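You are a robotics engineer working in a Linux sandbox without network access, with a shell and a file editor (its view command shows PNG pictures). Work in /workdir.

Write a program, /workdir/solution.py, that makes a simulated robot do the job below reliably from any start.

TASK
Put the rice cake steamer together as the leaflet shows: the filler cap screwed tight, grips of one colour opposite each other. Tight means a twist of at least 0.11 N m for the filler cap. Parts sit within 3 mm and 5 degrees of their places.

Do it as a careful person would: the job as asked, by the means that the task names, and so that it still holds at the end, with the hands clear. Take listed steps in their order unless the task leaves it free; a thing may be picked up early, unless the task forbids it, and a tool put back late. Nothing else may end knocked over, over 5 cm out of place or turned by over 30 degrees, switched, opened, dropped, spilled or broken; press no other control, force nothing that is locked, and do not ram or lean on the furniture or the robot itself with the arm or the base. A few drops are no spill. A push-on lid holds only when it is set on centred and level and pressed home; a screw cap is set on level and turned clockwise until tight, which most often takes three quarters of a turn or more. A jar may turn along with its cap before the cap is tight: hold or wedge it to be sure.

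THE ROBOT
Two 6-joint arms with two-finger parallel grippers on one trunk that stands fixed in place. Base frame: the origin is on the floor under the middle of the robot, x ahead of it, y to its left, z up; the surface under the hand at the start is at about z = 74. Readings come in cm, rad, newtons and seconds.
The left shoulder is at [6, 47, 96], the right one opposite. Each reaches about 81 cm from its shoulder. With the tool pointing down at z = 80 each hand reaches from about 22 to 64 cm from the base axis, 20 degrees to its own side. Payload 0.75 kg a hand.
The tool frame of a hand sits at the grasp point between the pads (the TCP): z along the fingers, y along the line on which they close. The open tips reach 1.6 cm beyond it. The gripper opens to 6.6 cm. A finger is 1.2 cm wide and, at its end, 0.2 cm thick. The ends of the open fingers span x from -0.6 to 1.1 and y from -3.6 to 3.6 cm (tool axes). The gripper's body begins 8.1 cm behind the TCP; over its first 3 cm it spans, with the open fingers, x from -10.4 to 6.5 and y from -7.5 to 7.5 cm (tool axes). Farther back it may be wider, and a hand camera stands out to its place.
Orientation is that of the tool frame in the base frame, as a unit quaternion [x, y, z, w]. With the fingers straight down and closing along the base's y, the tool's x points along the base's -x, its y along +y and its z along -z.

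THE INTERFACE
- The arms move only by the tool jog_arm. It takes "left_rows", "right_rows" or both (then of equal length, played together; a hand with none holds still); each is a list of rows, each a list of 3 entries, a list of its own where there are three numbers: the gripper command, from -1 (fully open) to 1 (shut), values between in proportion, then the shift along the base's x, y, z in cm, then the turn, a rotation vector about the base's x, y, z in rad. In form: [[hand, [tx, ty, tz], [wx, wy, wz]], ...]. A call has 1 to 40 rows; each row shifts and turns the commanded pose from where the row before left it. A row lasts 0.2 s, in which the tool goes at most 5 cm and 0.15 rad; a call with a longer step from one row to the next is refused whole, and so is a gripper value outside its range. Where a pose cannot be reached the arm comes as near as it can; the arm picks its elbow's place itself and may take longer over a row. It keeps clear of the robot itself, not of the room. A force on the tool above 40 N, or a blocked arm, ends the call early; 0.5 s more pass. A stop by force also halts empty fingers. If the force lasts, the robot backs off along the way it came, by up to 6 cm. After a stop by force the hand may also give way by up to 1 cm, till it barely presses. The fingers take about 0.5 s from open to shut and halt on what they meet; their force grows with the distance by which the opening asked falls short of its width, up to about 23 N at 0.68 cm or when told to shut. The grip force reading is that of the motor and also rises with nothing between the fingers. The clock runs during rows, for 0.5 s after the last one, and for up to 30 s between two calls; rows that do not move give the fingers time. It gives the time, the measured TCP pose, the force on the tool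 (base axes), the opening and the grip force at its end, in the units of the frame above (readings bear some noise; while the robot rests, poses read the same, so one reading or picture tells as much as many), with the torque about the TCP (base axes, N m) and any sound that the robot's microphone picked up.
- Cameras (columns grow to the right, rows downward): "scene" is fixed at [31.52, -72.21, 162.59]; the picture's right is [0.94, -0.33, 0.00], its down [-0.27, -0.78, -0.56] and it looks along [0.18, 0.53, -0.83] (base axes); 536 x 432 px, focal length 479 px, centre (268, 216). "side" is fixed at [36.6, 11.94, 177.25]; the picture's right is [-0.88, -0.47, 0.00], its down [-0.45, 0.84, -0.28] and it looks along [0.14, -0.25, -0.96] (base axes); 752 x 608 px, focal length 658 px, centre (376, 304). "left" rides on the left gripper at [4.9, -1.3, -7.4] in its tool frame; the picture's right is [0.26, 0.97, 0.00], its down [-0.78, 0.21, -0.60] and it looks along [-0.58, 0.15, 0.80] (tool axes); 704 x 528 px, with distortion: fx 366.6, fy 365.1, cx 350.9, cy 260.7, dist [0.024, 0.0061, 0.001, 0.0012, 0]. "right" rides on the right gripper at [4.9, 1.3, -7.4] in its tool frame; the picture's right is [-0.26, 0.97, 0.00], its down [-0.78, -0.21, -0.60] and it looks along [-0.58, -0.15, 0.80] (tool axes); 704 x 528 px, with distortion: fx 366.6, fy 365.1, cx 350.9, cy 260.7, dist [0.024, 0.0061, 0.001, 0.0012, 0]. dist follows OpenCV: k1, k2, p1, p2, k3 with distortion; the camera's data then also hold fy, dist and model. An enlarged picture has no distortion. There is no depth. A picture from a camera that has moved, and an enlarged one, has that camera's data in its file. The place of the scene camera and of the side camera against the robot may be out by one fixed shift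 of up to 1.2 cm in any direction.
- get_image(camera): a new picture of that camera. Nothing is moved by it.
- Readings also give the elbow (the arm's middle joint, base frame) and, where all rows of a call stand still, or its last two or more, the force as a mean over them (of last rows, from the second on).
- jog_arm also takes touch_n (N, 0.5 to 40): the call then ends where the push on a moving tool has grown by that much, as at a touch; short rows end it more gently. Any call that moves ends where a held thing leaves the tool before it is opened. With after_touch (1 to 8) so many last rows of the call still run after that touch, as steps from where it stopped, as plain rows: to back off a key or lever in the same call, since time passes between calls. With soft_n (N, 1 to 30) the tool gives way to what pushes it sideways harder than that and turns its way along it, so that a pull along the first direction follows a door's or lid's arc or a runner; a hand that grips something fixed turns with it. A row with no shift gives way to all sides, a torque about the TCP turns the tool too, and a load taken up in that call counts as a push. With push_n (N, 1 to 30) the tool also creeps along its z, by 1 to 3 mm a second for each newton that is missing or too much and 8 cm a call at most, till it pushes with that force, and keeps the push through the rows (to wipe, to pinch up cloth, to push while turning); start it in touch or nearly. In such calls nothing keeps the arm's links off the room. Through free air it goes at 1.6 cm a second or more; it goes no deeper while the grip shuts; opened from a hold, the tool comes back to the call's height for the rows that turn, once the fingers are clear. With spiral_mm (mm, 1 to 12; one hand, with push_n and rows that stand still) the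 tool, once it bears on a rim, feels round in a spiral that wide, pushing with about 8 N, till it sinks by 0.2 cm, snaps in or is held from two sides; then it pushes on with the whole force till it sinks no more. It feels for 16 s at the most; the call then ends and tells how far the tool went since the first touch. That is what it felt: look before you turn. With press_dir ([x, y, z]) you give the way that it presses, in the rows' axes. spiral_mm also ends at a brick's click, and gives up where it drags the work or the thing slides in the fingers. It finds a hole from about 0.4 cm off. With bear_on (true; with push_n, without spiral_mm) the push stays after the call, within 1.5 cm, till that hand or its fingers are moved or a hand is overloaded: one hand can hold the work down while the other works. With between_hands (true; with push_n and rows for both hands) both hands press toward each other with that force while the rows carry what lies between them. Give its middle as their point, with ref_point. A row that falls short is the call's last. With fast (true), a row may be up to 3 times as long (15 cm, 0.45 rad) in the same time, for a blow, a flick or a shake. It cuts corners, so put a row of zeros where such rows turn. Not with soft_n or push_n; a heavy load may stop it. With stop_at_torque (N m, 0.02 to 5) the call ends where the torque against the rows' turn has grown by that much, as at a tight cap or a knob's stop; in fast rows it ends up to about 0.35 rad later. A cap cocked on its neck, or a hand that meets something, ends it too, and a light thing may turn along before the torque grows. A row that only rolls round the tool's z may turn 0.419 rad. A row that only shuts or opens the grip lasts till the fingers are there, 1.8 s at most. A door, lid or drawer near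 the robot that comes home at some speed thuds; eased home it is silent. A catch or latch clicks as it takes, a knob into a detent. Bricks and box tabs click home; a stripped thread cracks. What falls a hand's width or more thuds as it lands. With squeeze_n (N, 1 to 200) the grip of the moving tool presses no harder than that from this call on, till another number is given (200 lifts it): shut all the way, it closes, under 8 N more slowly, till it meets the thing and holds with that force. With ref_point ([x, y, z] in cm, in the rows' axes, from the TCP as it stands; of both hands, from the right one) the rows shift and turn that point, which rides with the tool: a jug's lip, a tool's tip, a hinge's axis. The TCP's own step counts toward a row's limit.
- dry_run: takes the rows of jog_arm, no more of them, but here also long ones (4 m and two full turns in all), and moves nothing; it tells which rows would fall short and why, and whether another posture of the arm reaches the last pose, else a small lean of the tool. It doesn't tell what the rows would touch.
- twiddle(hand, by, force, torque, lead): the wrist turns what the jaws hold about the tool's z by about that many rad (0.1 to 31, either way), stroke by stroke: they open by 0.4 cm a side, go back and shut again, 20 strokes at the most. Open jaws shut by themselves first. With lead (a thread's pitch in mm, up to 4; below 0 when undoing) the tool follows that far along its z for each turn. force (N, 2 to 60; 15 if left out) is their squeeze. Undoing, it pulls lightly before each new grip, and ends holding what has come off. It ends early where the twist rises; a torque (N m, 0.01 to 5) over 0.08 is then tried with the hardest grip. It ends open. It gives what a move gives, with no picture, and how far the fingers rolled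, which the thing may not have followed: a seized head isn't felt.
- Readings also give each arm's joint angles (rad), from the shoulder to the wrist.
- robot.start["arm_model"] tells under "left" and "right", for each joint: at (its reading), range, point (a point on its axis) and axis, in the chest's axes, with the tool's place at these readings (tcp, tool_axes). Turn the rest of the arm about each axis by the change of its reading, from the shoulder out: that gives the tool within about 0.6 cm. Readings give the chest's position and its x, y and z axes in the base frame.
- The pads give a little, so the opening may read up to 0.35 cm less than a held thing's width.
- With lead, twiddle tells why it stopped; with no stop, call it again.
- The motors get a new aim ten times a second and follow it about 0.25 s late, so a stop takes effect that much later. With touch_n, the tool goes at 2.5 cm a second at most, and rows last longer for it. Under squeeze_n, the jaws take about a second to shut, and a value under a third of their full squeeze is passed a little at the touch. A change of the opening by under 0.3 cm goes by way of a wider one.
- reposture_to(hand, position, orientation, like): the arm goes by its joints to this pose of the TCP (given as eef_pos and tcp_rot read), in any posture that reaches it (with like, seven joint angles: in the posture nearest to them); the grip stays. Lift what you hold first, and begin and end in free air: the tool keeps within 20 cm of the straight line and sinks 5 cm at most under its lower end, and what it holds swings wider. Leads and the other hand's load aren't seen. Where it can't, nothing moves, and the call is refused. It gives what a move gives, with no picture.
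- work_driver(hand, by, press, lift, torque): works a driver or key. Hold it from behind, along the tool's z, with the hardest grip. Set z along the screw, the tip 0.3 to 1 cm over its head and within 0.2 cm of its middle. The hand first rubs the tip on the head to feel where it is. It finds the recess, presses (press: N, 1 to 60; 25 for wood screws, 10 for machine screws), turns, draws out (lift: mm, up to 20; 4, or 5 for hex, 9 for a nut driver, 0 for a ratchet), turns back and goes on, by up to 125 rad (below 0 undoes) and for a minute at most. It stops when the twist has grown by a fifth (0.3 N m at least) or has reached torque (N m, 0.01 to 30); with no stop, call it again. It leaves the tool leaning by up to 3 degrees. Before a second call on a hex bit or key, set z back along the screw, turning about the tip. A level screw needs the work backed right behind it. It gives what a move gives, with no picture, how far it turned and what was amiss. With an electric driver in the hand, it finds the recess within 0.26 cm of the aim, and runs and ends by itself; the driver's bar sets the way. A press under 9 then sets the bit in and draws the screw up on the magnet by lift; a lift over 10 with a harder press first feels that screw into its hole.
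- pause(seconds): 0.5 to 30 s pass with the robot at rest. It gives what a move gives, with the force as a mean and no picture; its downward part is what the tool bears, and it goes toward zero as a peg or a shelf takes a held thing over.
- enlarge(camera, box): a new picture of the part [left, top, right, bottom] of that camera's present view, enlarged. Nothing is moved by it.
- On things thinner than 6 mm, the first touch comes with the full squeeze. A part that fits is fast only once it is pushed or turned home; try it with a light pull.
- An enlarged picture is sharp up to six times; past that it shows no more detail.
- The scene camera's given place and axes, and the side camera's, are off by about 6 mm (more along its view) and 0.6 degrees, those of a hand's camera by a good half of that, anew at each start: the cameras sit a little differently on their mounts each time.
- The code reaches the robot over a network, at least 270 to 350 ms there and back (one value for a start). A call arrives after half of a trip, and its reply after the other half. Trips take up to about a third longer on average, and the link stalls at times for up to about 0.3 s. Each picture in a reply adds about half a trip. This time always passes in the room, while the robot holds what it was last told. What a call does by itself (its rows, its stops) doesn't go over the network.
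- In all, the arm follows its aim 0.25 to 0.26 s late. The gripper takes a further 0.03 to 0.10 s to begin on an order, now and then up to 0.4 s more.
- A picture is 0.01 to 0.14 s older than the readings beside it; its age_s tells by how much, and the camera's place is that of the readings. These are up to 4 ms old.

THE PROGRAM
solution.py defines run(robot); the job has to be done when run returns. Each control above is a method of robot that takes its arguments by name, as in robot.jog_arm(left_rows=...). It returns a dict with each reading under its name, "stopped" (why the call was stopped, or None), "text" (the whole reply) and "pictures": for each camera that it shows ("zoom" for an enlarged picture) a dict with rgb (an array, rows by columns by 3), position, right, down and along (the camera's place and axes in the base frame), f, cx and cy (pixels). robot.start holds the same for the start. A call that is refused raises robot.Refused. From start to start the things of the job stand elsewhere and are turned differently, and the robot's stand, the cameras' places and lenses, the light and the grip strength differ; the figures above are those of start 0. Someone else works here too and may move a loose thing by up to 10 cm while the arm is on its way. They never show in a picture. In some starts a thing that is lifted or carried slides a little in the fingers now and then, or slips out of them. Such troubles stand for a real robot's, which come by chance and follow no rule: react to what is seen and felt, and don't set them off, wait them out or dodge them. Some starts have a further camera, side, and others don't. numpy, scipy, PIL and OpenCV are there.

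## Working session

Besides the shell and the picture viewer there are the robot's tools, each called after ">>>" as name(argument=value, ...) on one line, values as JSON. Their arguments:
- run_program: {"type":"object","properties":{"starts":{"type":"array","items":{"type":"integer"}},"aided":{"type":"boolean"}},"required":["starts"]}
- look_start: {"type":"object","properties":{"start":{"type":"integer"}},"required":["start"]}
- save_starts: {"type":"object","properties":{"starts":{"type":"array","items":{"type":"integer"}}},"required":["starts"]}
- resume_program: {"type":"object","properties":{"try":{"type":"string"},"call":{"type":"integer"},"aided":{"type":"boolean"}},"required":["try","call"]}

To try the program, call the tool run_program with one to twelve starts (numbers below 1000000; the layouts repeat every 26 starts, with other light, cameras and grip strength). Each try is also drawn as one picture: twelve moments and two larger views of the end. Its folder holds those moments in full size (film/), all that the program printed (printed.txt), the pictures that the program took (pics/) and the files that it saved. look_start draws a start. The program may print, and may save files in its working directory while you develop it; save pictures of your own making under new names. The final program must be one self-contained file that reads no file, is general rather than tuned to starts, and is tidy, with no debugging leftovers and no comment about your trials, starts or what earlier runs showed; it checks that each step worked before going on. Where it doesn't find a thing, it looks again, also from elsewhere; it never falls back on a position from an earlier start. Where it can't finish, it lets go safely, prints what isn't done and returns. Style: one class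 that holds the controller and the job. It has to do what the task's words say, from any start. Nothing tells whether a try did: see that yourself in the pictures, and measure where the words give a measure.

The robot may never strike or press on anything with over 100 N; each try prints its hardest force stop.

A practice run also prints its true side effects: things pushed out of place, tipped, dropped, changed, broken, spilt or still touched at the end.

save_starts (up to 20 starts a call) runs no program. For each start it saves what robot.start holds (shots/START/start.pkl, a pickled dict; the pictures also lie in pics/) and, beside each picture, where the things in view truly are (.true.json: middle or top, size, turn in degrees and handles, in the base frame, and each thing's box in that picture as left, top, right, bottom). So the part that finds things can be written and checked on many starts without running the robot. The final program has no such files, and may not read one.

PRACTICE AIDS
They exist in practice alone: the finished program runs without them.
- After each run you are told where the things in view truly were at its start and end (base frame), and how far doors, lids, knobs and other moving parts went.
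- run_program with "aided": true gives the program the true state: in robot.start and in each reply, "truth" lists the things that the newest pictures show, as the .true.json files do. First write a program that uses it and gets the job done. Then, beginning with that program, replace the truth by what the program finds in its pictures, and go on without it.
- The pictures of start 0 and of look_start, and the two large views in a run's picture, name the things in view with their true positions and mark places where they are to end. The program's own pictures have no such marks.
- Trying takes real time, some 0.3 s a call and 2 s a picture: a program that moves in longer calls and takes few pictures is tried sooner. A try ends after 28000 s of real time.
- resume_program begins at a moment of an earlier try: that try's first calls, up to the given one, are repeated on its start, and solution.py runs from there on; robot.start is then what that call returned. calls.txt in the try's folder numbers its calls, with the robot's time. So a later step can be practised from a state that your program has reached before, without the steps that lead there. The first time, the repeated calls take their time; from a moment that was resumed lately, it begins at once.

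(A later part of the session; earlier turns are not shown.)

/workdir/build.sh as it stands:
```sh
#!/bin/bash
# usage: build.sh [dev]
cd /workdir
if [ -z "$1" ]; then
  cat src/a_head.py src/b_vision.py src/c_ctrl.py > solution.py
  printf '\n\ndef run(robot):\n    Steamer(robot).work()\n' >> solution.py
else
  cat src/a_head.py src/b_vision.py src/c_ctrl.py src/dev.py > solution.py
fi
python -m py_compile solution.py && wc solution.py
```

>>> run_program(starts=[616,617,618,619,620,621,622,623,624,625,626,627], aided=true)

```text
start 616: the program ran to its end; ended at 1506 s after 721 calls; force stops 1, the hardest at 40 N; side effects: none; picture: runs/025_start616/film.png
truly, at the start (base frame, cm): steamer pot middle [59.9, 19.8, 78.2], turned -92.0 degrees; splash guard middle [68.8, -15.7, 75.3], turned -114.0 degrees; steamer lid middle [55.4, 41.3, 76.9], turned -179.0 degrees; rubber seal middle [34.3, 23.3, 74.6], turned -54.0 degrees; bamboo tube middle [41.5, -2.9, 81.2], turned -82.0 degrees; woven grip middle [70.2, 38.8, 76.7], turned 87.0 degrees; rubber seal middle [45.2, 20.8, 74.6], turned -64.0 degrees; bamboo tube middle [42.4, -8.8, 81.2], turned -82.0 degrees; woven grip middle [37.1, 56.1, 76.7], turned -57.0 degrees; rubber seal middle [37.8, 14.8, 74.6], turned 11.0 degrees; bamboo tube middle [43.3, -14.8, 81.2], turned -82.0 degrees; woven grip middle [49.3, 57.6, 76.7], turned -88.0 degrees; rubber seal middle [42.0, 4.6, 74.6], turned -86.0 degrees; bamboo tube middle [44.1, -20.7, 81.2], turned -82.0 degrees; woven grip middle [34.8, 67.1, 76.7], turned 0.0 degrees; filler cap middle [33.5, -18.7, 74.9], turned 133.0 degrees
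truly, at the end (base frame, cm): steamer pot middle [52.8, -36.5, 78.2], turned -97.0 degrees; splash guard middle [52.9, -36.4, 79.9], turned -164.0 degrees; steamer lid middle [52.8, -36.6, 84.4], turned 140.0 degrees; rubber seal middle [53.4, -42.4, 83.5], turned -174.0 degrees; bamboo tube middle [47.0, -37.2, 90.1], turned -120.0 degrees; woven grip middle [70.2, 38.8, 76.7], turned 87.0 degrees; rubber seal middle [47.1, -37.1, 83.5], turned -157.0 degrees; bamboo tube middle [53.3, -42.4, 90.1], turned -124.0 degrees; woven grip middle [58.7, -36.1, 86.8], turned -107.0 degrees; rubber seal middle [52.3, -30.9, 83.5], turned -20.0 degrees; bamboo tube middle [52.4, -30.8, 90.1], turned -106.0 degrees; woven grip middle [49.3, 57.6, 76.7], turned -88.0 degrees; rubber seal middle [58.6, -36.1, 83.5], turned -56.0 degrees; bamboo tube middle [58.7, -36.1, 90.1], turned -103.0 degrees; woven grip middle [34.8, 67.1, 76.7], turned 0.0 degrees; filler cap middle [52.8, -36.6, 84.5], turned -151.0 degrees
Setback: the right arm was stopped: stopped in row 3 (right hand): the force on the tool passed its limit at 40 N (the readings are from after the stop); the commanded pose is now the measured one
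^^^^^^^^^^^^^^^^^^^^^^^
  File "solution.py", line 1862, in measured
    s.log('  #%d'%view.n,name[8:] or 'see',who,thing.kind,V(r.p),'chg',V(r.p-ref),'err',V(mid-f),'lean %.1f/%.1f'%(np.degrees(np.arccos(min(r.axes[2,2],1))),tilt),'sh %.2f n %d'%(r.share,r.count),'sc %.2f seen %.2f'%(r.score,r.seen) if hasattr(r,'score') else '')
                                                                                                                                                                                           ^^^^^^^
AttributeError: 'types.SimpleNamespace' object has no attribute 'count'

start 617: the program ran to its end; ended at 1269 s after 621 calls; force stops 0; side effects: none; picture: runs/025_start617/film.png
truly, at the start (base frame, cm): steamer pot middle [65.5, -14.8, 78.2], turned -17.0 degrees; splash guard middle [61.2, -42.9, 75.3], turned -93.0 degrees; steamer lid middle [66.0, 11.4, 76.9], turned -73.0 degrees; rubber seal middle [43.0, 9.2, 74.6], turned 60.0 degrees; bamboo tube middle [43.9, -34.7, 81.2], turned -90.0 degrees; woven grip middle [42.1, -7.1, 76.7], turned -15.0 degrees; rubber seal middle [49.4, -6.0, 74.6], turned 164.0 degrees; bamboo tube middle [43.8, -40.7, 81.2], turned -90.0 degrees; woven grip middle [60.5, 34.1, 76.7], turned -46.0 degrees; rubber seal middle [46.6, 2.3, 74.6], turned 165.0 degrees; bamboo tube middle [43.8, -46.7, 81.2], turned -90.0 degrees; woven grip middle [47.2, 16.0, 76.7], turned 27.0 degrees; rubber seal middle [42.3, -16.4, 74.6], turned 49.0 degrees; bamboo tube middle [43.8, -52.7, 81.2], turned -90.0 degrees; woven grip middle [42.0, 22.3, 76.7], turned 89.0 degrees; filler cap middle [47.9, -23.6, 74.9], turned 30.0 degrees
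truly, at the end (base frame, cm): steamer pot middle [59.1, -42.3, 78.2], turned -13.0 degrees; splash guard middle [59.2, -42.3, 79.9], turned -70.0 degrees; steamer lid middle [59.2, -42.4, 84.4], turned -141.0 degrees; rubber seal middle [53.5, -41.8, 83.5], turned -1.0 degrees; bamboo tube middle [58.6, -48.1, 90.1], turned -107.0 degrees; woven grip middle [65.1, -43.0, 86.8], turned -85.0 degrees; rubber seal middle [58.6, -48.2, 83.5], turned 58.0 degrees; bamboo tube middle [65.1, -43.0, 90.1], turned -76.0 degrees; woven grip middle [60.5, 34.1, 76.7], turned -46.0 degrees; rubber seal middle [59.9, -36.6, 83.5], turned 170.0 degrees; bamboo tube middle [59.8, -36.6, 90.1], turned -80.0 degrees; woven grip middle [47.2, 16.0, 76.7], turned 27.0 degrees; rubber seal middle [65.0, -43.0, 83.5], turned 11.0 degrees; bamboo tube middle [53.5, -41.8, 90.1], turned -70.0 degrees; woven grip middle [42.0, 22.3, 76.7], turned 89.0 degrees; filler cap middle [59.2, -42.4, 84.5], turned 145.0 degrees
^^^^^^^^^^^^^^^^^^^^^^^
  File "solution.py", line 1862, in measured
    s.log('  #%d'%view.n,name[8:] or 'see',who,thing.kind,V(r.p),'chg',V(r.p-ref),'err',V(mid-f),'lean %.1f/%.1f'%(np.degrees(np.arccos(min(r.axes[2,2],1))),tilt),'sh %.2f n %d'%(r.share,r.count),'sc %.2f seen %.2f'%(r.score,r.seen) if hasattr(r,'score') else '')
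                                                                                                                                                                                           ^^^^^^^
AttributeError: 'types.SimpleNamespace' object has no attribute 'count'

start 618: the program ran to its end; ended at 1342 s after 626 calls; force stops 1, the hardest at 40 N; side effects: none; picture: runs/025_start618/film.png
truly, at the start (base frame, cm): steamer pot middle [62.0, -14.6, 78.2], turned -178.0 degrees; splash guard middle [59.3, -49.5, 75.3], turned -178.0 degrees; steamer lid middle [70.2, 16.0, 76.9], turned -176.0 degrees; rubber seal middle [39.5, 11.9, 74.6], turned -20.0 degrees; bamboo tube middle [37.4, -40.9, 81.2], turned -86.0 degrees; woven grip middle [43.6, 26.7, 76.7], turned 51.0 degrees; rubber seal middle [46.9, -13.6, 74.6], turned 66.0 degrees; bamboo tube middle [37.8, -46.9, 81.2], turned -86.0 degrees; woven grip middle [47.5, 0.9, 76.7], turned 153.0 degrees; rubber seal middle [48.4, -29.3, 74.6], turned 175.0 degrees; bamboo tube middle [38.2, -52.9, 81.2], turned -86.0 degrees; woven grip middle [39.8, 19.2, 76.7], turned 162.0 degrees; rubber seal middle [46.1, -22.0, 74.6], turned -101.0 degrees; bamboo tube middle [38.7, -58.9, 81.2], turned -86.0 degrees; woven grip middle [48.5, 36.5, 76.7], turned 154.0 degrees; filler cap middle [66.1, -33.0, 74.9], turned -116.0 degrees
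truly, at the end (base frame, cm): steamer pot middle [52.8, -33.7, 78.2], turned -179.0 degrees; splash guard middle [52.9, -33.8, 79.9], turned -157.0 degrees; steamer lid middle [52.7, -33.7, 84.4], turned 88.0 degrees; rubber seal middle [48.5, -37.6, 83.5], turned -34.0 degrees; bamboo tube middle [56.9, -29.8, 90.1], turned -86.0 degrees; woven grip middle [43.6, 26.7, 76.7], turned 51.0 degrees; rubber seal middle [48.8, -29.5, 83.5], turned -14.0 degrees; bamboo tube middle [56.6, -37.9, 90.1], turned -53.0 degrees; woven grip middle [56.9, -29.7, 86.8], turned -152.0 degrees; rubber seal middle [57.0, -29.7, 83.5], turned -175.0 degrees; bamboo tube middle [48.7, -29.4, 90.1], turned -42.0 degrees; woven grip middle [39.8, 19.2, 76.7], turned 162.0 degrees; rubber seal middle [56.6, -37.9, 83.5], turned -88.0 degrees; bamboo tube middle [48.4, -37.6, 90.1], turned -55.0 degrees; woven grip middle [48.5, 36.5, 76.7], turned 154.0 degrees; filler cap middle [52.7, -33.7, 84.5], turned 19.0 degrees
Setback: the left arm was stopped: stopped in row 5 (left hand): the force on the tool passed its limit at 40 N (the readings are from after the stop); the commanded pose is now the measured one
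Setback: the grip is not where it was
^^^^^^^^^^^^^^^^^^^^^^^
  File "solution.py", line 1862, in measured
    s.log('  #%d'%view.n,name[8:] or 'see',who,thing.kind,V(r.p),'chg',V(r.p-ref),'err',V(mid-f),'lean %.1f/%.1f'%(np.degrees(np.arccos(min(r.axes[2,2],1))),tilt),'sh %.2f n %d'%(r.share,r.count),'sc %.2f seen %.2f'%(r.score,r.seen) if hasattr(r,'score') else '')
                                                                                                                                                                                           ^^^^^^^
AttributeError: 'types.SimpleNamespace' object has no attribute 'count'

start 619: the program ran to its end; ended at 1540 s after 717 calls; force stops 0; side effects: none; picture: runs/025_start619/film.png
truly, at the start (base frame, cm): steamer pot middle [59.9, 5.6, 78.2], turned -89.0 degrees; splash guard middle [68.9, -20.3, 75.3], turned -8.0 degrees; steamer lid middle [65.2, 40.4, 76.9], turned -105.0 degrees; rubber seal middle [54.7, 22.2, 74.6], turned -109.0 degrees; bamboo tube middle [49.9, -14.6, 81.2], turned -99.0 degrees; woven grip middle [75.2, 22.4, 76.7], turned -117.0 degrees; rubber seal middle [39.3, -21.8, 74.6], turned -18.0 degrees; bamboo tube middle [48.9, -20.5, 81.2], turned -99.0 degrees; woven grip middle [39.2, 54.2, 76.7], turned 35.0 degrees; rubber seal middle [45.1, 29.5, 74.6], turned 49.0 degrees; bamboo tube middle [48.0, -26.4, 81.2], turned -99.0 degrees; woven grip middle [46.0, 47.0, 76.7], turned 27.0 degrees; rubber seal middle [45.6, 4.5, 74.6], turned 158.0 degrees; bamboo tube middle [47.1, -32.4, 81.2], turned -99.0 degrees; woven grip middle [45.9, 37.0, 76.7], turned -92.0 degrees; filler cap middle [46.4, -4.1, 74.9], turned 80.0 degrees
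truly, at the end (base frame, cm): steamer pot middle [56.9, -48.4, 78.2], turned -81.0 degrees; splash guard middle [56.8, -48.4, 79.9], turned 27.0 degrees; steamer lid middle [57.0, -48.5, 84.4], turned 135.0 degrees; rubber seal middle [57.1, -42.7, 83.5], turned -126.0 degrees; bamboo tube middle [51.2, -48.4, 90.1], turned -137.0 degrees; woven grip middle [62.8, -48.6, 86.8], turned 156.0 degrees; rubber seal middle [62.9, -48.5, 83.5], turned -70.0 degrees; bamboo tube middle [57.1, -42.7, 90.1], turned -127.0 degrees; woven grip middle [39.2, 54.2, 76.7], turned 35.0 degrees; rubber seal middle [51.3, -48.5, 83.5], turned -75.0 degrees; bamboo tube middle [57.0, -54.3, 90.1], turned -137.0 degrees; woven grip middle [46.0, 47.0, 76.7], turned 27.0 degrees; rubber seal middle [57.1, -54.3, 83.5], turned 37.0 degrees; bamboo tube middle [62.9, -48.5, 90.1], turned -119.0 degrees; woven grip middle [45.9, 37.0, 76.7], turned -92.0 degrees; filler cap middle [57.0, -48.5, 84.5], turned 172.0 degrees
Setback: the cap is not where it was
^^^^^^^^^^^^^^^^^^^^^^^
  File "solution.py", line 1862, in measured
    s.log('  #%d'%view.n,name[8:] or 'see',who,thing.kind,V(r.p),'chg',V(r.p-ref),'err',V(mid-f),'lean %.1f/%.1f'%(np.degrees(np.arccos(min(r.axes[2,2],1))),tilt),'sh %.2f n %d'%(r.share,r.count),'sc %.2f seen %.2f'%(r.score,r.seen) if hasattr(r,'score') else '')
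                                                                                                                                                                                           ^^^^^^^
AttributeError: 'types.SimpleNamespace' object has no attribute 'count'

start 620: the program ran to its end; ended at 1470 s after 720 calls; force stops 0; side effects: none; picture: runs/025_start620/film.png
truly, at the start (base frame, cm): steamer pot middle [64.3, -15.5, 78.2], turned -90.0 degrees; splash guard middle [66.8, -37.6, 75.3], turned -175.0 degrees; steamer lid middle [66.3, 7.9, 76.9], turned 75.0 degrees; rubber seal middle [38.6, 11.7, 74.6], turned -101.0 degrees; bamboo tube middle [45.6, -36.3, 81.2], turned -100.0 degrees; woven grip middle [49.1, 10.8, 76.7], turned -134.0 degrees; rubber seal middle [40.1, -19.3, 74.6], turned 103.0 degrees; bamboo tube middle [44.5, -42.2, 81.2], turned -100.0 degrees; woven grip middle [42.7, 27.7, 76.7], turned 103.0 degrees; rubber seal middle [45.7, -9.5, 74.6], turned -74.0 degrees; bamboo tube middle [43.5, -48.1, 81.2], turned -100.0 degrees; woven grip middle [46.8, 20.6, 76.7], turned 170.0 degrees; rubber seal middle [38.7, 0.4, 74.6], turned 155.0 degrees; bamboo tube middle [42.5, -54.0, 81.2], turned -100.0 degrees; woven grip middle [46.8, 3.0, 76.7], turned -89.0 degrees; filler cap middle [50.3, -21.1, 74.9], turned 88.0 degrees
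truly, at the end (base frame, cm): steamer pot middle [56.8, -61.7, 78.2], turned -90.0 degrees; splash guard middle [56.9, -61.7, 79.9], turned 173.0 degrees; steamer lid middle [56.8, -61.8, 84.4], turned 0.0 degrees; rubber seal middle [52.7, -57.8, 83.5], turned 167.0 degrees; bamboo tube middle [52.6, -57.7, 90.1], turned -121.0 degrees; woven grip middle [49.1, 10.8, 76.7], turned -134.0 degrees; rubber seal middle [60.9, -57.7, 83.5], turned 87.0 degrees; bamboo tube middle [52.7, -66.0, 90.1], turned -140.0 degrees; woven grip middle [42.7, 27.7, 76.7], turned 103.0 degrees; rubber seal middle [60.9, -65.9, 83.5], turned -124.0 degrees; bamboo tube middle [60.8, -57.7, 90.1], turned -117.0 degrees; woven grip middle [46.8, 20.6, 76.7], turned 170.0 degrees; rubber seal middle [52.7, -65.9, 83.5], turned 128.0 degrees; bamboo tube middle [60.9, -65.9, 90.1], turned -94.0 degrees; woven grip middle [60.9, -65.9, 86.8], turned -109.0 degrees; filler cap middle [56.8, -61.8, 84.5], turned 172.0 degrees
Setback: the guard has left the fingers
Setback: the seal does not go in
^^^^^^^^^^^^^^^^^^^^^^^
  File "solution.py", line 1862, in measured
    s.log('  #%d'%view.n,name[8:] or 'see',who,thing.kind,V(r.p),'chg',V(r.p-ref),'err',V(mid-f),'lean %.1f/%.1f'%(np.degrees(np.arccos(min(r.axes[2,2],1))),tilt),'sh %.2f n %d'%(r.share,r.count),'sc %.2f seen %.2f'%(r.score,r.seen) if hasattr(r,'score') else '')
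                                                                                                                                                                                           ^^^^^^^
AttributeError: 'types.SimpleNamespace' object has no attribute 'count'

start 621: the program ran to its end; ended at 1343 s after 644 calls; force stops 0; side effects: none; picture: runs/025_start621/film.png
truly, at the start (base frame, cm): steamer pot middle [68.5, -18.4, 78.2], turned 172.0 degrees; splash guard middle [70.0, -45.1, 75.3], turned -180.0 degrees; steamer lid middle [67.8, 14.0, 76.9], turned -86.0 degrees; rubber seal middle [49.2, 6.8, 74.6], turned 57.0 degrees; bamboo tube middle [49.0, -35.1, 81.2], turned -87.0 degrees; woven grip middle [46.3, 20.5, 76.7], turned -15.0 degrees; rubber seal middle [44.7, -15.3, 74.6], turned 135.0 degrees; bamboo tube middle [49.4, -41.1, 81.2], turned -87.0 degrees; woven grip middle [53.6, 39.6, 76.7], turned 153.0 degrees; rubber seal middle [47.8, -5.0, 74.6], turned -81.0 degrees; bamboo tube middle [49.8, -47.1, 81.2], turned -87.0 degrees; woven grip middle [54.4, 29.0, 76.7], turned -15.0 degrees; rubber seal middle [52.7, -14.7, 74.6], turned 79.0 degrees; bamboo tube middle [50.1, -53.1, 81.2], turned -87.0 degrees; woven grip middle [77.7, 35.8, 76.7], turned -134.0 degrees; filler cap middle [51.3, -25.3, 74.9], turned -92.0 degrees
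truly, at the end (base frame, cm): steamer pot middle [49.4, -67.3, 78.2], turned 158.0 degrees; splash guard middle [49.5, -67.2, 79.9], turned -172.0 degrees; steamer lid middle [49.5, -67.3, 84.4], turned 175.0 degrees; rubber seal middle [45.2, -71.0, 83.5], turned -5.0 degrees; bamboo tube middle [45.8, -62.8, 90.1], turned -126.0 degrees; woven grip middle [53.4, -71.7, 86.8], turned -51.0 degrees; rubber seal middle [54.0, -63.5, 83.5], turned 111.0 degrees; bamboo tube middle [45.1, -71.0, 90.1], turned -150.0 degrees; woven grip middle [53.6, 39.6, 76.7], turned 153.0 degrees; rubber seal middle [53.3, -71.6, 83.5], turned -157.0 degrees; bamboo tube middle [54.0, -63.5, 90.1], turned -142.0 degrees; woven grip middle [54.4, 29.0, 76.7], turned -15.0 degrees; rubber seal middle [45.8, -62.8, 83.5], turned 11.0 degrees; bamboo tube middle [53.3, -71.7, 90.1], turned -73.0 degrees; woven grip middle [77.7, 35.8, 76.7], turned -134.0 degrees; filler cap middle [49.5, -67.3, 84.5], turned -16.0 degrees
^^^^^^^^^^^^^^^^^^^^^^^
  File "solution.py", line 1862, in measured
    s.log('  #%d'%view.n,name[8:] or 'see',who,thing.kind,V(r.p),'chg',V(r.p-ref),'err',V(mid-f),'lean %.1f/%.1f'%(np.degrees(np.arccos(min(r.axes[2,2],1))),tilt),'sh %.2f n %d'%(r.share,r.count),'sc %.2f seen %.2f'%(r.score,r.seen) if hasattr(r,'score') else '')
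                                                                                                                                                                                           ^^^^^^^
AttributeError: 'types.SimpleNamespace' object has no attribute 'count'

start 622: the program ran to its end; ended at 1348 s after 655 calls; force stops 0; side effects: none; picture: runs/025_start622/film.png
truly, at the start (base frame, cm): steamer pot middle [56.4, -2.6, 78.2], turned -77.0 degrees; splash guard middle [57.0, -27.8, 75.3], turned -6.0 degrees; steamer lid middle [62.1, 39.2, 76.9], turned -116.0 degrees; rubber seal middle [33.4, 42.3, 74.6], turned 86.0 degrees; bamboo tube middle [35.8, -24.6, 81.2], turned -99.0 degrees; woven grip middle [40.0, 16.2, 76.7], turned -56.0 degrees; rubber seal middle [38.1, 22.3, 74.6], turned 93.0 degrees; bamboo tube middle [34.9, -30.6, 81.2], turned -99.0 degrees; woven grip middle [41.1, 52.5, 76.7], turned -145.0 degrees; rubber seal middle [39.1, -13.5, 74.6], turned -32.0 degrees; bamboo tube middle [33.9, -36.5, 81.2], turned -99.0 degrees; woven grip middle [49.2, 17.5, 76.7], turned -152.0 degrees; rubber seal middle [36.8, 8.2, 74.6], turned -86.0 degrees; bamboo tube middle [33.0, -42.4, 81.2], turned -99.0 degrees; woven grip middle [61.1, 13.8, 76.7], turned 134.0 degrees; filler cap middle [30.0, -9.8, 74.9], turned 58.0 degrees
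truly, at the end (base frame, cm): steamer pot middle [50.9, -32.2, 78.2], turned -75.0 degrees; splash guard middle [50.8, -32.1, 79.9], turned 17.0 degrees; steamer lid middle [50.9, -32.2, 84.4], turned 118.0 degrees; rubber seal middle [45.3, -30.5, 83.5], turned -31.0 degrees; bamboo tube middle [52.6, -26.7, 90.1], turned -111.0 degrees; woven grip middle [56.4, -34.0, 86.8], turned -60.0 degrees; rubber seal middle [49.2, -37.7, 83.5], turned 74.0 degrees; bamboo tube middle [56.4, -34.0, 90.1], turned -119.0 degrees; woven grip middle [41.1, 52.5, 76.7], turned -145.0 degrees; rubber seal middle [56.4, -33.9, 83.5], turned -64.0 degrees; bamboo tube middle [49.3, -37.8, 90.1], turned -119.0 degrees; woven grip middle [49.2, 17.5, 76.7], turned -152.0 degrees; rubber seal middle [52.6, -26.7, 83.5], turned -99.0 degrees; bamboo tube middle [45.3, -30.6, 90.1], turned -85.0 degrees; woven grip middle [61.1, 13.8, 76.7], turned 134.0 degrees; filler cap middle [50.9, -32.2, 84.5], turned 125.0 degrees
Setback: the lid has left the fingers
^^^^^^^^^^^^^^^^^^^^^^^
  File "solution.py", line 1862, in measured
    s.log('  #%d'%view.n,name[8:] or 'see',who,thing.kind,V(r.p),'chg',V(r.p-ref),'err',V(mid-f),'lean %.1f/%.1f'%(np.degrees(np.arccos(min(r.axes[2,2],1))),tilt),'sh %.2f n %d'%(r.share,r.count),'sc %.2f seen %.2f'%(r.score,r.seen) if hasattr(r,'score') else '')
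                                                                                                                                                                                           ^^^^^^^
AttributeError: 'types.SimpleNamespace' object has no attribute 'count'

start 623: the program ran to its end; ended at 1370 s after 663 calls; force stops 0; side effects: none; picture: runs/025_start623/film.png
truly, at the start (base frame, cm): steamer pot middle [60.5, -15.9, 78.2], turned -73.0 degrees; splash guard middle [63.0, -44.9, 75.3], turned 93.0 degrees; steamer lid middle [61.3, 16.0, 76.9], turned -89.0 degrees; rubber seal middle [42.8, 13.6, 74.6], turned -86.0 degrees; bamboo tube middle [45.3, -36.2, 81.2], turned -82.0 degrees; woven grip middle [42.2, -14.9, 76.7], turned -53.0 degrees; rubber seal middle [38.5, -7.1, 74.6], turned -84.0 degrees; bamboo tube middle [46.2, -42.2, 81.2], turned -82.0 degrees; woven grip middle [46.7, 23.9, 76.7], turned 177.0 degrees; rubber seal middle [35.1, -23.0, 74.6], turned -163.0 degrees; bamboo tube middle [47.0, -48.1, 81.2], turned -82.0 degrees; woven grip middle [36.8, 21.6, 76.7], turned 114.0 degrees; rubber seal middle [42.6, 1.6, 74.6], turned 108.0 degrees; bamboo tube middle [47.8, -54.0, 81.2], turned -82.0 degrees; woven grip middle [64.4, 31.5, 76.7], turned -103.0 degrees; filler cap middle [44.2, -24.4, 74.9], turned 169.0 degrees
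truly, at the end (base frame, cm): steamer pot middle [55.9, -25.1, 78.2], turned -78.0 degrees; splash guard middle [56.0, -25.1, 79.9], turned 113.0 degrees; steamer lid middle [55.9, -25.1, 84.4], turned -177.0 degrees; rubber seal middle [52.1, -29.3, 83.5], turned -131.0 degrees; bamboo tube middle [59.8, -20.7, 90.1], turned -77.0 degrees; woven grip middle [59.7, -20.7, 86.8], turned -44.0 degrees; rubber seal middle [51.6, -21.2, 83.5], turned -169.0 degrees; bamboo tube middle [60.2, -28.9, 90.1], turned -60.0 degrees; woven grip middle [46.7, 23.9, 76.7], turned 177.0 degrees; rubber seal middle [59.8, -20.7, 83.5], turned -176.0 degrees; bamboo tube middle [51.6, -21.2, 90.1], turned -44.0 degrees; woven grip middle [36.8, 21.6, 76.7], turned 114.0 degrees; rubber seal middle [60.3, -28.9, 83.5], turned 45.0 degrees; bamboo tube middle [52.1, -29.3, 90.1], turned -53.0 degrees; woven grip middle [64.4, 31.5, 76.7], turned -103.0 degrees; filler cap middle [55.9, -25.1, 84.5], turned -72.0 degrees
^^^^^^^^^^^^^^^^^^^^^^^
  File "solution.py", line 1862, in measured
    s.log('  #%d'%view.n,name[8:] or 'see',who,thing.kind,V(r.p),'chg',V(r.p-ref),'err',V(mid-f),'lean %.1f/%.1f'%(np.degrees(np.arccos(min(r.axes[2,2],1))),tilt),'sh %.2f n %d'%(r.share,r.count),'sc %.2f seen %.2f'%(r.score,r.seen) if hasattr(r,'score') else '')
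                                                                                                                                                                                           ^^^^^^^
AttributeError: 'types.SimpleNamespace' object has no attribute 'count'

start 624: the program ran to its end; ended at 1350 s after 629 calls; force stops 0; side effects: none; picture: runs/025_start624/film.png
truly, at the start (base frame, cm): steamer pot middle [65.7, -18.4, 78.2], turned 173.0 degrees; splash guard middle [75.0, -48.0, 75.3], turned 144.0 degrees; steamer lid middle [67.1, 6.5, 76.9], turned 4.0 degrees; rubber seal middle [41.0, -22.0, 74.6], turned -89.0 degrees; bamboo tube middle [44.5, -37.6, 81.2], turned -80.0 degrees; woven grip middle [44.6, -28.4, 76.7], turned -86.0 degrees; rubber seal middle [44.0, 9.9, 74.6], turned -147.0 degrees; bamboo tube middle [45.5, -43.5, 81.2], turned -80.0 degrees; woven grip middle [50.4, -1.0, 76.7], turned -93.0 degrees; rubber seal middle [43.5, -1.0, 74.6], turned 78.0 degrees; bamboo tube middle [46.5, -49.4, 81.2], turned -80.0 degrees; woven grip middle [55.2, 22.4, 76.7], turned 52.0 degrees; rubber seal middle [50.8, -24.0, 74.6], turned 10.0 degrees; bamboo tube middle [47.5, -55.3, 81.2], turned -80.0 degrees; woven grip middle [42.2, 21.7, 76.7], turned -77.0 degrees; filler cap middle [43.6, -13.8, 74.9], turned 135.0 degrees
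truly, at the end (base frame, cm): steamer pot middle [46.7, -72.7, 78.2], turned 171.0 degrees; splash guard middle [46.6, -72.7, 79.9], turned 162.0 degrees; steamer lid middle [46.7, -72.8, 84.4], turned -94.0 degrees; rubber seal middle [50.5, -77.1, 83.5], turned -120.0 degrees; bamboo tube middle [42.9, -68.4, 90.1], turned -126.0 degrees; woven grip middle [44.6, -28.4, 76.7], turned -86.0 degrees; rubber seal middle [43.0, -68.4, 83.5], turned 129.0 degrees; bamboo tube middle [42.3, -76.5, 90.1], turned -86.0 degrees; woven grip middle [50.6, -77.2, 86.8], turned 176.0 degrees; rubber seal middle [42.4, -76.5, 83.5], turned 35.0 degrees; bamboo tube middle [51.2, -69.0, 90.1], turned -75.0 degrees; woven grip middle [55.2, 22.4, 76.7], turned 52.0 degrees; rubber seal middle [51.1, -69.0, 83.5], turned -4.0 degrees; bamboo tube middle [50.6, -77.1, 90.1], turned -79.0 degrees; woven grip middle [42.2, 21.7, 76.7], turned -77.0 degrees; filler cap middle [46.7, -72.8, 84.5], turned -167.0 degrees
^^^^^^^^^^^^^^^^^^^^^^^
  File "solution.py", line 1862, in measured
    s.log('  #%d'%view.n,name[8:] or 'see',who,thing.kind,V(r.p),'chg',V(r.p-ref),'err',V(mid-f),'lean %.1f/%.1f'%(np.degrees(np.arccos(min(r.axes[2,2],1))),tilt),'sh %.2f n %d'%(r.share,r.count),'sc %.2f seen %.2f'%(r.score,r.seen) if hasattr(r,'score') else '')
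                                                                                                                                                                                           ^^^^^^^
AttributeError: 'types.SimpleNamespace' object has no attribute 'count'

start 625: the program ran to its end; ended at 1370 s after 646 calls; force stops 0; side effects: none; picture: runs/025_start625/film.png
truly, at the start (base frame, cm): steamer pot middle [59.8, -20.3, 78.2], turned 86.0 degrees; splash guard middle [65.3, -52.2, 75.3], turned -170.0 degrees; steamer lid middle [65.8, 7.8, 76.9], turned -102.0 degrees; rubber seal middle [46.5, 1.6, 74.6], turned -143.0 degrees; bamboo tube middle [44.9, -37.4, 81.2], turned -92.0 degrees; woven grip middle [48.4, -5.6, 76.7], turned -150.0 degrees; rubber seal middle [48.9, 12.7, 74.6], turned -169.0 degrees; bamboo tube middle [44.7, -43.4, 81.2], turned -92.0 degrees; woven grip middle [61.4, 32.1, 76.7], turned 86.0 degrees; rubber seal middle [43.9, -16.4, 74.6], turned 146.0 degrees; bamboo tube middle [44.5, -49.4, 81.2], turned -92.0 degrees; woven grip middle [48.0, 35.1, 76.7], turned 115.0 degrees; rubber seal middle [40.6, -6.1, 74.6], turned 130.0 degrees; bamboo tube middle [44.2, -55.4, 81.2], turned -92.0 degrees; woven grip middle [43.2, 11.8, 76.7], turned -90.0 degrees; filler cap middle [44.2, -27.4, 74.9], turned 95.0 degrees
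truly, at the end (base frame, cm): steamer pot middle [61.1, -44.0, 78.2], turned 83.0 degrees; splash guard middle [61.1, -44.1, 79.9], turned -144.0 degrees; steamer lid middle [61.1, -44.1, 84.4], turned 171.0 degrees; rubber seal middle [57.7, -39.5, 83.5], turned 150.0 degrees; bamboo tube middle [57.7, -39.4, 90.1], turned -99.0 degrees; woven grip middle [65.7, -40.7, 86.8], turned 172.0 degrees; rubber seal middle [56.4, -47.6, 83.5], turned 108.0 degrees; bamboo tube middle [65.8, -40.7, 90.1], turned -96.0 degrees; woven grip middle [61.4, 32.1, 76.7], turned 86.0 degrees; rubber seal middle [64.5, -48.8, 83.5], turned 94.0 degrees; bamboo tube middle [64.5, -48.8, 90.1], turned -90.0 degrees; woven grip middle [48.0, 35.1, 76.7], turned 115.0 degrees; rubber seal middle [65.8, -40.7, 83.5], turned 84.0 degrees; bamboo tube middle [56.4, -47.5, 90.1], turned -78.0 degrees; woven grip middle [43.2, 11.8, 76.7], turned -90.0 degrees; filler cap middle [61.1, -44.1, 84.5], turned 144.0 degrees
Setback: the seal is not where it was
^^^^^^^^^^^^^^^^^^^^^^^
  File "solution.py", line 1862, in measured
    s.log('  #%d'%view.n,name[8:] or 'see',who,thing.kind,V(r.p),'chg',V(r.p-ref),'err',V(mid-f),'lean %.1f/%.1f'%(np.degrees(np.arccos(min(r.axes[2,2],1))),tilt),'sh %.2f n %d'%(r.share,r.count),'sc %.2f seen %.2f'%(r.score,r.seen) if hasattr(r,'score') else '')
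                                                                                                                                                                                           ^^^^^^^
AttributeError: 'types.SimpleNamespace' object has no attribute 'count'

start 626: the program ran to its end; ended at 1218 s after 579 calls; force stops 0; side effects: none; picture: runs/025_start626/film.png
truly, at the start (base frame, cm): steamer pot middle [59.1, -7.8, 78.2], turned -106.0 degrees; splash guard middle [71.3, -43.0, 75.3], turned -82.0 degrees; steamer lid middle [58.0, 16.8, 76.9], turned 85.0 degrees; rubber seal middle [42.7, -10.2, 74.6], turned -65.0 degrees; bamboo tube middle [42.7, -37.7, 81.2], turned -81.0 degrees; woven grip middle [35.5, 8.4, 76.7], turned -65.0 degrees; rubber seal middle [37.2, 17.9, 74.6], turned 43.0 degrees; bamboo tube middle [43.6, -43.7, 81.2], turned -81.0 degrees; woven grip middle [52.5, 47.2, 76.7], turned 110.0 degrees; rubber seal middle [37.0, -18.1, 74.6], turned -145.0 degrees; bamboo tube middle [44.5, -49.6, 81.2], turned -81.0 degrees; woven grip middle [46.6, 34.2, 76.7], turned -126.0 degrees; rubber seal middle [58.2, -27.8, 74.6], turned 1.0 degrees; bamboo tube middle [45.4, -55.5, 81.2], turned -81.0 degrees; woven grip middle [38.3, -0.1, 76.7], turned 154.0 degrees; filler cap middle [32.9, -34.4, 74.9], turned -14.0 degrees
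truly, at the end (base frame, cm): steamer pot middle [53.9, -23.2, 78.2], turned -93.0 degrees; splash guard middle [53.9, -23.3, 79.9], turned -59.0 degrees; steamer lid middle [54.1, -23.2, 84.4], turned 51.0 degrees; rubber seal middle [54.7, -29.0, 83.5], turned 7.0 degrees; bamboo tube middle [59.8, -22.7, 90.1], turned -72.0 degrees; woven grip middle [35.5, 8.4, 76.7], turned -65.0 degrees; rubber seal middle [48.3, -23.9, 83.5], turned -28.0 degrees; bamboo tube middle [53.4, -17.5, 90.1], turned -34.0 degrees; woven grip middle [52.5, 47.2, 76.7], turned 110.0 degrees; rubber seal middle [59.8, -22.7, 83.5], turned -163.0 degrees; bamboo tube middle [54.6, -29.0, 90.1], turned -31.0 degrees; woven grip middle [46.6, 34.2, 76.7], turned -126.0 degrees; rubber seal middle [53.5, -17.5, 83.5], turned 16.0 degrees; bamboo tube middle [48.3, -23.8, 90.1], turned -43.0 degrees; woven grip middle [59.7, -22.7, 86.8], turned 123.0 degrees; filler cap middle [54.1, -23.2, 84.5], turned 123.0 degrees
^^^^^^^^^^^^^^^^^^^^^^^
  File "solution.py", line 1862, in measured
    s.log('  #%d'%view.n,name[8:] or 'see',who,thing.kind,V(r.p),'chg',V(r.p-ref),'err',V(mid-f),'lean %.1f/%.1f'%(np.degrees(np.arccos(min(r.axes[2,2],1))),tilt),'sh %.2f n %d'%(r.share,r.count),'sc %.2f seen %.2f'%(r.score,r.seen) if hasattr(r,'score') else '')
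                                                                                                                                                                                           ^^^^^^^
AttributeError: 'types.SimpleNamespace' object has no attribute 'count'

start 627: the program ran to its end; ended at 1387 s after 627 calls; force stops 0; side effects: none; picture: runs/025_start627/film.png
truly, at the start (base frame, cm): steamer pot middle [58.1, -1.0, 78.2], turned 115.0 degrees; splash guard middle [54.9, -33.3, 75.3], turned 5.0 degrees; steamer lid middle [65.4, 39.4, 76.9], turned 76.0 degrees; rubber seal middle [34.3, -17.8, 74.6], turned 74.0 degrees; bamboo tube middle [38.9, -28.5, 81.2], turned -95.0 degrees; woven grip middle [34.9, 3.9, 76.7], turned 154.0 degrees; rubber seal middle [65.7, -19.2, 74.6], turned 79.0 degrees; bamboo tube middle [38.4, -34.5, 81.2], turned -95.0 degrees; woven grip middle [37.8, 11.9, 76.7], turned -122.0 degrees; rubber seal middle [47.1, -18.4, 74.6], turned 175.0 degrees; bamboo tube middle [37.8, -40.5, 81.2], turned -95.0 degrees; woven grip middle [48.7, 47.4, 76.7], turned -26.0 degrees; rubber seal middle [44.7, 27.4, 74.6], turned 112.0 degrees; bamboo tube middle [37.3, -46.5, 81.2], turned -95.0 degrees; woven grip middle [45.5, 20.8, 76.7], turned 41.0 degrees; filler cap middle [39.8, -3.2, 74.9], turned -36.0 degrees
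truly, at the end (base frame, cm): steamer pot middle [56.3, -36.7, 78.2], turned 104.0 degrees; splash guard middle [56.3, -36.8, 79.9], turned 17.0 degrees; steamer lid middle [56.3, -36.7, 84.4], turned -33.0 degrees; rubber seal middle [62.0, -35.5, 83.5], turned 36.0 degrees; bamboo tube middle [55.1, -31.1, 90.1], turned -108.0 degrees; woven grip middle [62.0, -35.4, 86.8], turned 105.0 degrees; rubber seal middle [55.1, -31.1, 83.5], turned 129.0 degrees; bamboo tube middle [62.0, -35.4, 90.1], turned -129.0 degrees; woven grip middle [37.8, 11.9, 76.7], turned -122.0 degrees; rubber seal middle [57.6, -42.4, 83.5], turned 93.0 degrees; bamboo tube middle [57.5, -42.4, 90.1], turned -127.0 degrees; woven grip middle [48.7, 47.4, 76.7], turned -26.0 degrees; rubber seal middle [50.7, -38.0, 83.5], turned 33.0 degrees; bamboo tube middle [50.6, -38.0, 90.1], turned -86.0 degrees; woven grip middle [45.5, 20.8, 76.7], turned 41.0 degrees; filler cap middle [56.3, -36.7, 84.5], turned 31.0 degrees
^^^^^^^^^^^^^^^^^^^^^^^
  File "solution.py", line 1862, in measured
    s.log('  #%d'%view.n,name[8:] or 'see',who,thing.kind,V(r.p),'chg',V(r.p-ref),'err',V(mid-f),'lean %.1f/%.1f'%(np.degrees(np.arccos(min(r.axes[2,2],1))),tilt),'sh %.2f n %d'%(r.share,r.count),'sc %.2f seen %.2f'%(r.score,r.seen) if hasattr(r,'score') else '')
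                                                                                                                                                                                           ^^^^^^^
AttributeError: 'types.SimpleNamespace' object has no attribute 'count'
```

```bash
cd /workdir; sed -i "s/%(r.share,r.count)/%(r.share,getattr(r,'count',0))/" src/dev.py; ./build.sh; for s in 616 618; do echo "== $s"; grep -B7 -A6 "SETBACK RuntimeError('the .* arm was" runs/025_start$s/log.txt | cut -c1-230; done; echo == 620; grep -B32 -A22 "does not go in" runs/025_start620/log.txt | cut -c1-200
```

```text
 1818 12090 94481 solution.py
== 616
420 INSTALL right lid (55.92 0.70 74.00) > (52.59 -36.16 81.50) tilt 28 swing 0 0 effort 7.7
430   #61 see confirm lid (55.97 0.72 74.00) chg (0.05 0.02 0.00) err (0.17 0.02 0.00) lean 0.0/0.0 sh 0.90 n 149 sc 0.79 seen 0.65
433   #62 see confirm lid (56.04 0.78 74.00) chg (0.07 0.05 0.00) err (0.24 0.08 0.00) lean 0.0/0.0 sh 0.77 n 91 sc 0.71 seen 0.67
439   steer True from (-0.31 -0.08 0.83) to (-0.07 -0.03 -0.18) 3s rot 0.8 F [-8.1, -7.6, 3.3] 
442   #63 held pick lid (55.67 0.31 74.27) chg (0.10 -0.09 0.07) err (0.21 -0.06 0.07) lean 1.1/1.0 sh 0.84 n 80 
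442   open 2.36
444   jog right STOP stopped in row 3 (right hand): the force on the tool passed its limit at 40 N (the reading roll 0.07 (55.00 -0.34 78.08) F [4.6, 4.5, -1.7] tau -0.04 open 2.36
444 SETBACK RuntimeError('the right arm was stopped: stopped in row 3 (right hand): the force on the tool passed its limit at 40 N (the readings are from after the stop); the commanded pose is now the measured one') []
450   #64 held put_down lid (59.64 -15.72 76.26) chg (0.18 0.09 -0.01) err (0.21 0.02 0.06) lean 2.7/3.0 sh 0.82 n 60 
467   steer True from (0.22 0.14 1.22) to (0.02 0.06 0.09) 15s rot 0.3 F [-0.7, 1.4, 6.9] true (59.60 -15.40 74.00) tilt 0.0
474   #65 see put_down lid (59.78 -15.44 74.00) chg (-0.04 0.06 0.00) err (0.18 -0.04 0.00) lean 0.0/0.0 sh 0.83 n 132 sc 0.77 seen 0.65
478 -- call 221
481   #66 see confirm pot (52.63 -36.22 74.00) chg (-0.04 -0.04 0.00) err (0.13 -0.02 0.05) lean 0.0/0.0 sh 0.82 n 129 sc 0.76 seen 0.55
481 INSTALL right lid (59.78 -15.44 74.00) > (52.67 -36.18 81.50) tilt 20 swing 0 0 effort 5.2
== 618
424 HOP left lid (70.18 16.04 74.00) > (37.26 -2.53 74.00) tilt 44 swing -12 -24 effort 9.2
433   #63 see confirm lid (70.21 15.96 74.00) chg (0.03 -0.08 0.00) err (0.01 -0.04 0.00) lean 0.0/0.0 sh 0.65 n 86 sc 0.47 seen 0.47
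436   #64 see confirm lid (70.20 15.95 74.00) chg (-0.00 -0.01 0.00) err (0.00 -0.05 0.00) lean 0.0/0.0 sh 0.62 n 92 sc 0.61 seen 0.69
442   steer True from (-0.02 -0.05 0.78) to (-0.05 0.08 -0.14) 3s rot 0.4 F [-5.7, 2.9, 3.4] 
445   #65 held pick lid (70.28 16.15 75.66) chg (0.19 -0.06 0.10) err (0.11 -0.11 0.06) lean 1.6/0.0 sh 0.65 n 31 
445   open 2.34
448   jog left STOP stopped in row 5 (left hand): the force on the tool passed its limit at 40 N (the readings roll 0.48 (67.96 16.62 78.77) F [-12.2, 5.5, -0.5] tau 0.03 open 2.38
448 SETBACK RuntimeError('the left arm was stopped: stopped in row 5 (left hand): the force on the tool passed its limit at 40 N (the readings are from after the stop); the commanded pose is now the measured one') []
455   #66 held put_down lid (37.63 -2.39 77.17) chg (0.00 0.10 0.05) err (-0.04 0.06 0.06) lean 3.4/3.0 sh 0.81 n 38 
468   steer True from (-0.08 -0.00 0.90) to (0.12 -0.04 0.18) 10s rot 0.6 F [-2.4, 5.5, 6.8] true (37.50 -2.60 74.00) tilt 0.0
475   #67 see put_down lid (37.46 -2.71 74.00) chg (0.20 -0.18 0.00) err (-0.04 -0.11 0.00) lean 0.0/0.0 sh 0.79 n 92 sc 0.67 seen 0.46
479 -- call 218
487   #68 see confirm pot (52.55 -33.71 74.00) chg (-0.01 -0.02 0.00) err (-0.15 -0.01 0.05) lean 0.0/0.0 sh 0.80 n 139 sc 0.88 seen 0.62
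487 INSTALL right lid (37.46 -2.71 74.00) > (52.56 -33.69 81.50) tilt 0 swing 0 0 effort 4.4
== 620
923   #112 held sight_guide seal (52.52 -62.00 89.74) chg (-0.01 -0.00 0.02) err (-0.17 0.10 0.24) lean 0.6/2.0 sh 0.90 n 46 
923   #112 see sight_guide nozzle (52.71 -65.53 82.83) chg (0.02 0.01 0.00) err (-0.09 0.08 0.00) lean 0.0/0.0 sh 1.00 n 23 sc 1.00 seen 1.00
927   #113 held enter seal (52.65 -65.40 88.60) chg (-0.01 -0.00 0.02) err (-0.14 0.10 0.20) lean 0.2/2.0 sh 0.86 n 44 
934   steer True from (-0.05 0.13 0.95) to (-0.03 0.01 -0.10) 6s rot 0.2 F [2.1, -1.7, 2.5] true (52.80 -65.60 87.30) tilt 2.0
946   wiggle from (-0.03 0.01 1.25) to (-0.13 0.02 -0.09) F [1.1, -0.2, 2.6] true (52.80 -65.60 86.00) 2
946   #114 held enter seal (52.59 -65.46 86.24) chg (-0.01 -0.00 0.03) err (-0.19 0.14 0.34) lean 1.3/2.0 sh 0.78 n 40 
946   ENTER seal True
952   steer True from (-0.05 0.05 0.67) to (0.03 -0.05 0.31) 3s rot 0.4 F [-2.7, 0.4, 11.1] true (52.80 -65.60 82.90) tilt 2.0
961   #116 see inspect lid (56.80 -61.74 81.50) chg (-0.01 -0.29 0.00) err (-0.00 -0.04 0.00) lean 0.0/0.0 sh 0.78 n 104 sc 0.94 seen 0.71
961   #116 seated inspect seal (52.81 -65.91 82.84) chg (-0.01 0.05 0.01) err (-0.09 -0.01 -0.06) lean 0.0/0.0 sh 1.00 n 34 
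961 -- call 460
961 INSTALL right seal (38.58 11.82 74.00) > (52.58 -57.76 82.83) tilt 28 swing 0 -36 effort 8.5
970   #117 see confirm seal (38.60 11.97 74.00) chg (0.02 0.15 0.00) err (-0.00 0.27 0.00) lean 0.0/0.0 sh 0.66 n 43 sc 0.80 seen 1.00
973   #118 see confirm seal (38.62 11.97 74.00) chg (0.03 -0.00 0.00) err (0.02 0.27 0.00) lean 0.0/0.0 sh 0.56 n 34 sc 0.85 seen 1.00
979   steer True from (0.02 -0.04 0.82) to (-0.06 -0.09 -0.08) 4s rot 0.6 F [-6.6, -13.8, 4.0] 
982   #119 held pick seal (38.41 11.92 76.80) chg (-0.07 -0.12 0.31) err (-0.09 0.20 0.20) lean 1.4/1.0 sh 0.76 n 31 
982   open 3.58
994   #120 held sight_guide seal (53.34 -58.74 89.73) chg (-0.12 0.22 0.03) err (-0.28 0.38 0.53) lean 2.0/4.0 sh 0.49 n 22 
994   #120 see sight_guide nozzle (52.55 -57.75 82.83) chg (-0.03 0.01 0.00) err (-0.08 -0.08 0.00) lean 0.0/0.0 sh 0.96 n 22 sc 1.00 seen 1.00
998   #121 held enter seal (52.35 -57.60 88.54) chg (0.03 0.06 -0.20) err (-0.22 0.36 0.34) lean 5.6/6.0 sh 0.73 n 30 
998   ENTER seal False
1002   #122 held sight_guide seal (53.35 -59.05 89.90) chg (-0.05 -0.05 0.00) err (-0.25 0.35 0.40) lean 0.5/0.0 sh 0.79 n 33 
1002   #122 see sight_guide nozzle (52.57 -57.75 82.83) chg (-0.01 0.01 0.00) err (-0.06 -0.08 0.00) lean 0.0/0.0 sh 1.00 n 23 sc 1.00 seen 1.00
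1006   #123 held enter seal (52.53 -57.62 88.69) chg (-0.04 0.14 0.01) err (-0.38 0.50 0.39) lean 1.9/0.0 sh 0.45 n 20 
1014   steer True from (-0.04 0.13 1.04) to (-0.00 -0.00 -0.04) 8s rot 0.3 F [-0.1, -0.8, 4.4] true (52.90 -58.20 87.30) tilt 1.0
1027   wiggle from (-0.00 -0.00 1.31) to (0.49 -0.23 1.17) F [-3.0, 1.2, 17.7] true (53.30 -58.40 87.20) 3
1027   #124 held enter seal (53.17 -58.18 87.41) chg (0.15 -0.16 -0.12) err (-0.16 0.25 0.21) lean 3.9/3.0 sh 0.48 n 22 
1027   ENTER seal False
1031   #125 held sight_guide seal (53.62 -58.96 89.86) chg (0.03 -0.12 0.02) err (-0.17 0.22 0.26) lean 2.2/7.0 sh 0.67 n 28 
1031   #125 see sight_guide nozzle (52.65 -57.70 82.83) chg (0.07 0.06 0.00) err (-0.08 -0.03 0.00) lean 0.0/0.0 sh 1.00 n 23 sc 1.00 seen 1.00
1034   #126 held enter seal (52.60 -57.57 88.54) chg (-0.02 0.11 -0.09) err (-0.23 0.37 0.14) lean 4.1/4.0 sh 0.49 n 22 
1034   ENTER seal False
1037 SETBACK RuntimeError('the seal does not go in') []
1047   #127 held put_down seal (41.69 -5.88 76.21) chg (0.12 0.00 -0.27) err (-0.17 0.17 0.20) lean 6.5/9.0 sh 0.83 n 34 
1053   steer True from (0.11 -0.00 1.00) to (-0.07 -0.01 0.24) 4s rot 0.3 F [-6.0, -5.6, 10.0] true (41.60 -6.00 74.10) tilt 3.0
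1059   #128 see put_down seal (41.67 -5.65 74.00) chg (0.09 0.21 0.00) err (-0.03 0.25 0.00) lean 0.0/0.0 sh 0.54 n 33 sc 0.86 seen 1.00
1062 -- call 512
1062 INSTALL right seal (41.67 -5.65 74.00) > (52.58 -57.76 82.83) tilt 0 swing 0 -12 effort 6.8
1065   #129 see confirm seal (41.63 -5.70 74.00) chg (-0.03 -0.05 0.00) err (-0.07 0.20 0.00) lean 0.0/0.0 sh 0.81 n 55 sc 0.66 seen 1.00
1068   #130 see confirm seal (41.63 -5.69 74.00) chg (-0.01 0.01 0.00) err (-0.07 0.21 0.00) lean 0.0/0.0 sh 0.82 n 54 sc 0.77 seen 1.00
1073   steer True from (-0.09 -0.14 0.80) to (0.10 0.11 -0.01) 3s rot 1.2 F [2.9, 1.8, 1.4] 
1076   #131 held pick seal (41.57 -5.36 76.62) chg (-0.12 -0.11 0.18) err (-0.12 0.24 0.22) lean 0.9/1.0 sh 1.00 n 51 
1076   open 3.58
1085   #132 held sight_guide seal (55.05 -55.81 89.79) chg (-0.01 0.00 0.01) err (-0.15 0.09 0.19) lean 0.2/1.0 sh 0.94 n 48 
1085   #132 see sight_guide nozzle (52.59 -57.69 82.83) chg (0.01 0.07 0.00) err (-0.14 -0.02 0.00) lean 0.0/0.0 sh 1.00 n 23 sc 1.00 seen 1.00
1089   #133 held enter seal (52.57 -57.62 88.83) chg (-0.00 0.00 0.01) err (-0.12 0.17 0.23) lean 0.5/2.0 sh 0.94 n 49 
1095   steer True from (-0.02 0.07 1.18) to (-0.04 0.00 0.02) 6s rot 0.2 F [2.0, -0.5, 3.3] true (52.70 -57.80 87.40) tilt 2.0
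1109   wiggle from (-0.04 0.00 1.37) to (-0.12 -0.03 -0.28) F [2.4, -0.5, 2.7] true (52.60 -57.90 85.80) 1
1109   #134 held enter seal (52.41 -57.71 86.04) chg (-0.02 0.00 0.04) err (-0.17 0.18 0.24) lean 2.2/1.0 sh 0.58 n 30 
1109   ENTER seal True
1115   steer True from (-0.12 -0.03 0.54) to (-0.06 -0.05 0.29) 3s rot 0.2 F [-5.8, 0.6, 10.9] true (52.50 -57.90 82.90) tilt 2.0
1124   #136 see inspect lid (56.76 -61.71 81.50) chg (-0.03 0.03 0.00) err (-0.04 0.09 0.00) lean 0.0/0.0 sh 0.82 n 182 sc 0.96 seen 0.90
1124   #136 seated inspect seal (52.50 -57.77 82.89) chg (-0.02 -0.00 0.06) err (-0.00 0.13 -0.01) lean 0.0/0.0 sh 0.97 n 33 
1124 -- call 544
1124 INSTALL right tube (42.39 -53.91 75.20) > (61.01 -65.66 84.03) tilt 20 swing 0 0 effort 4.5
```

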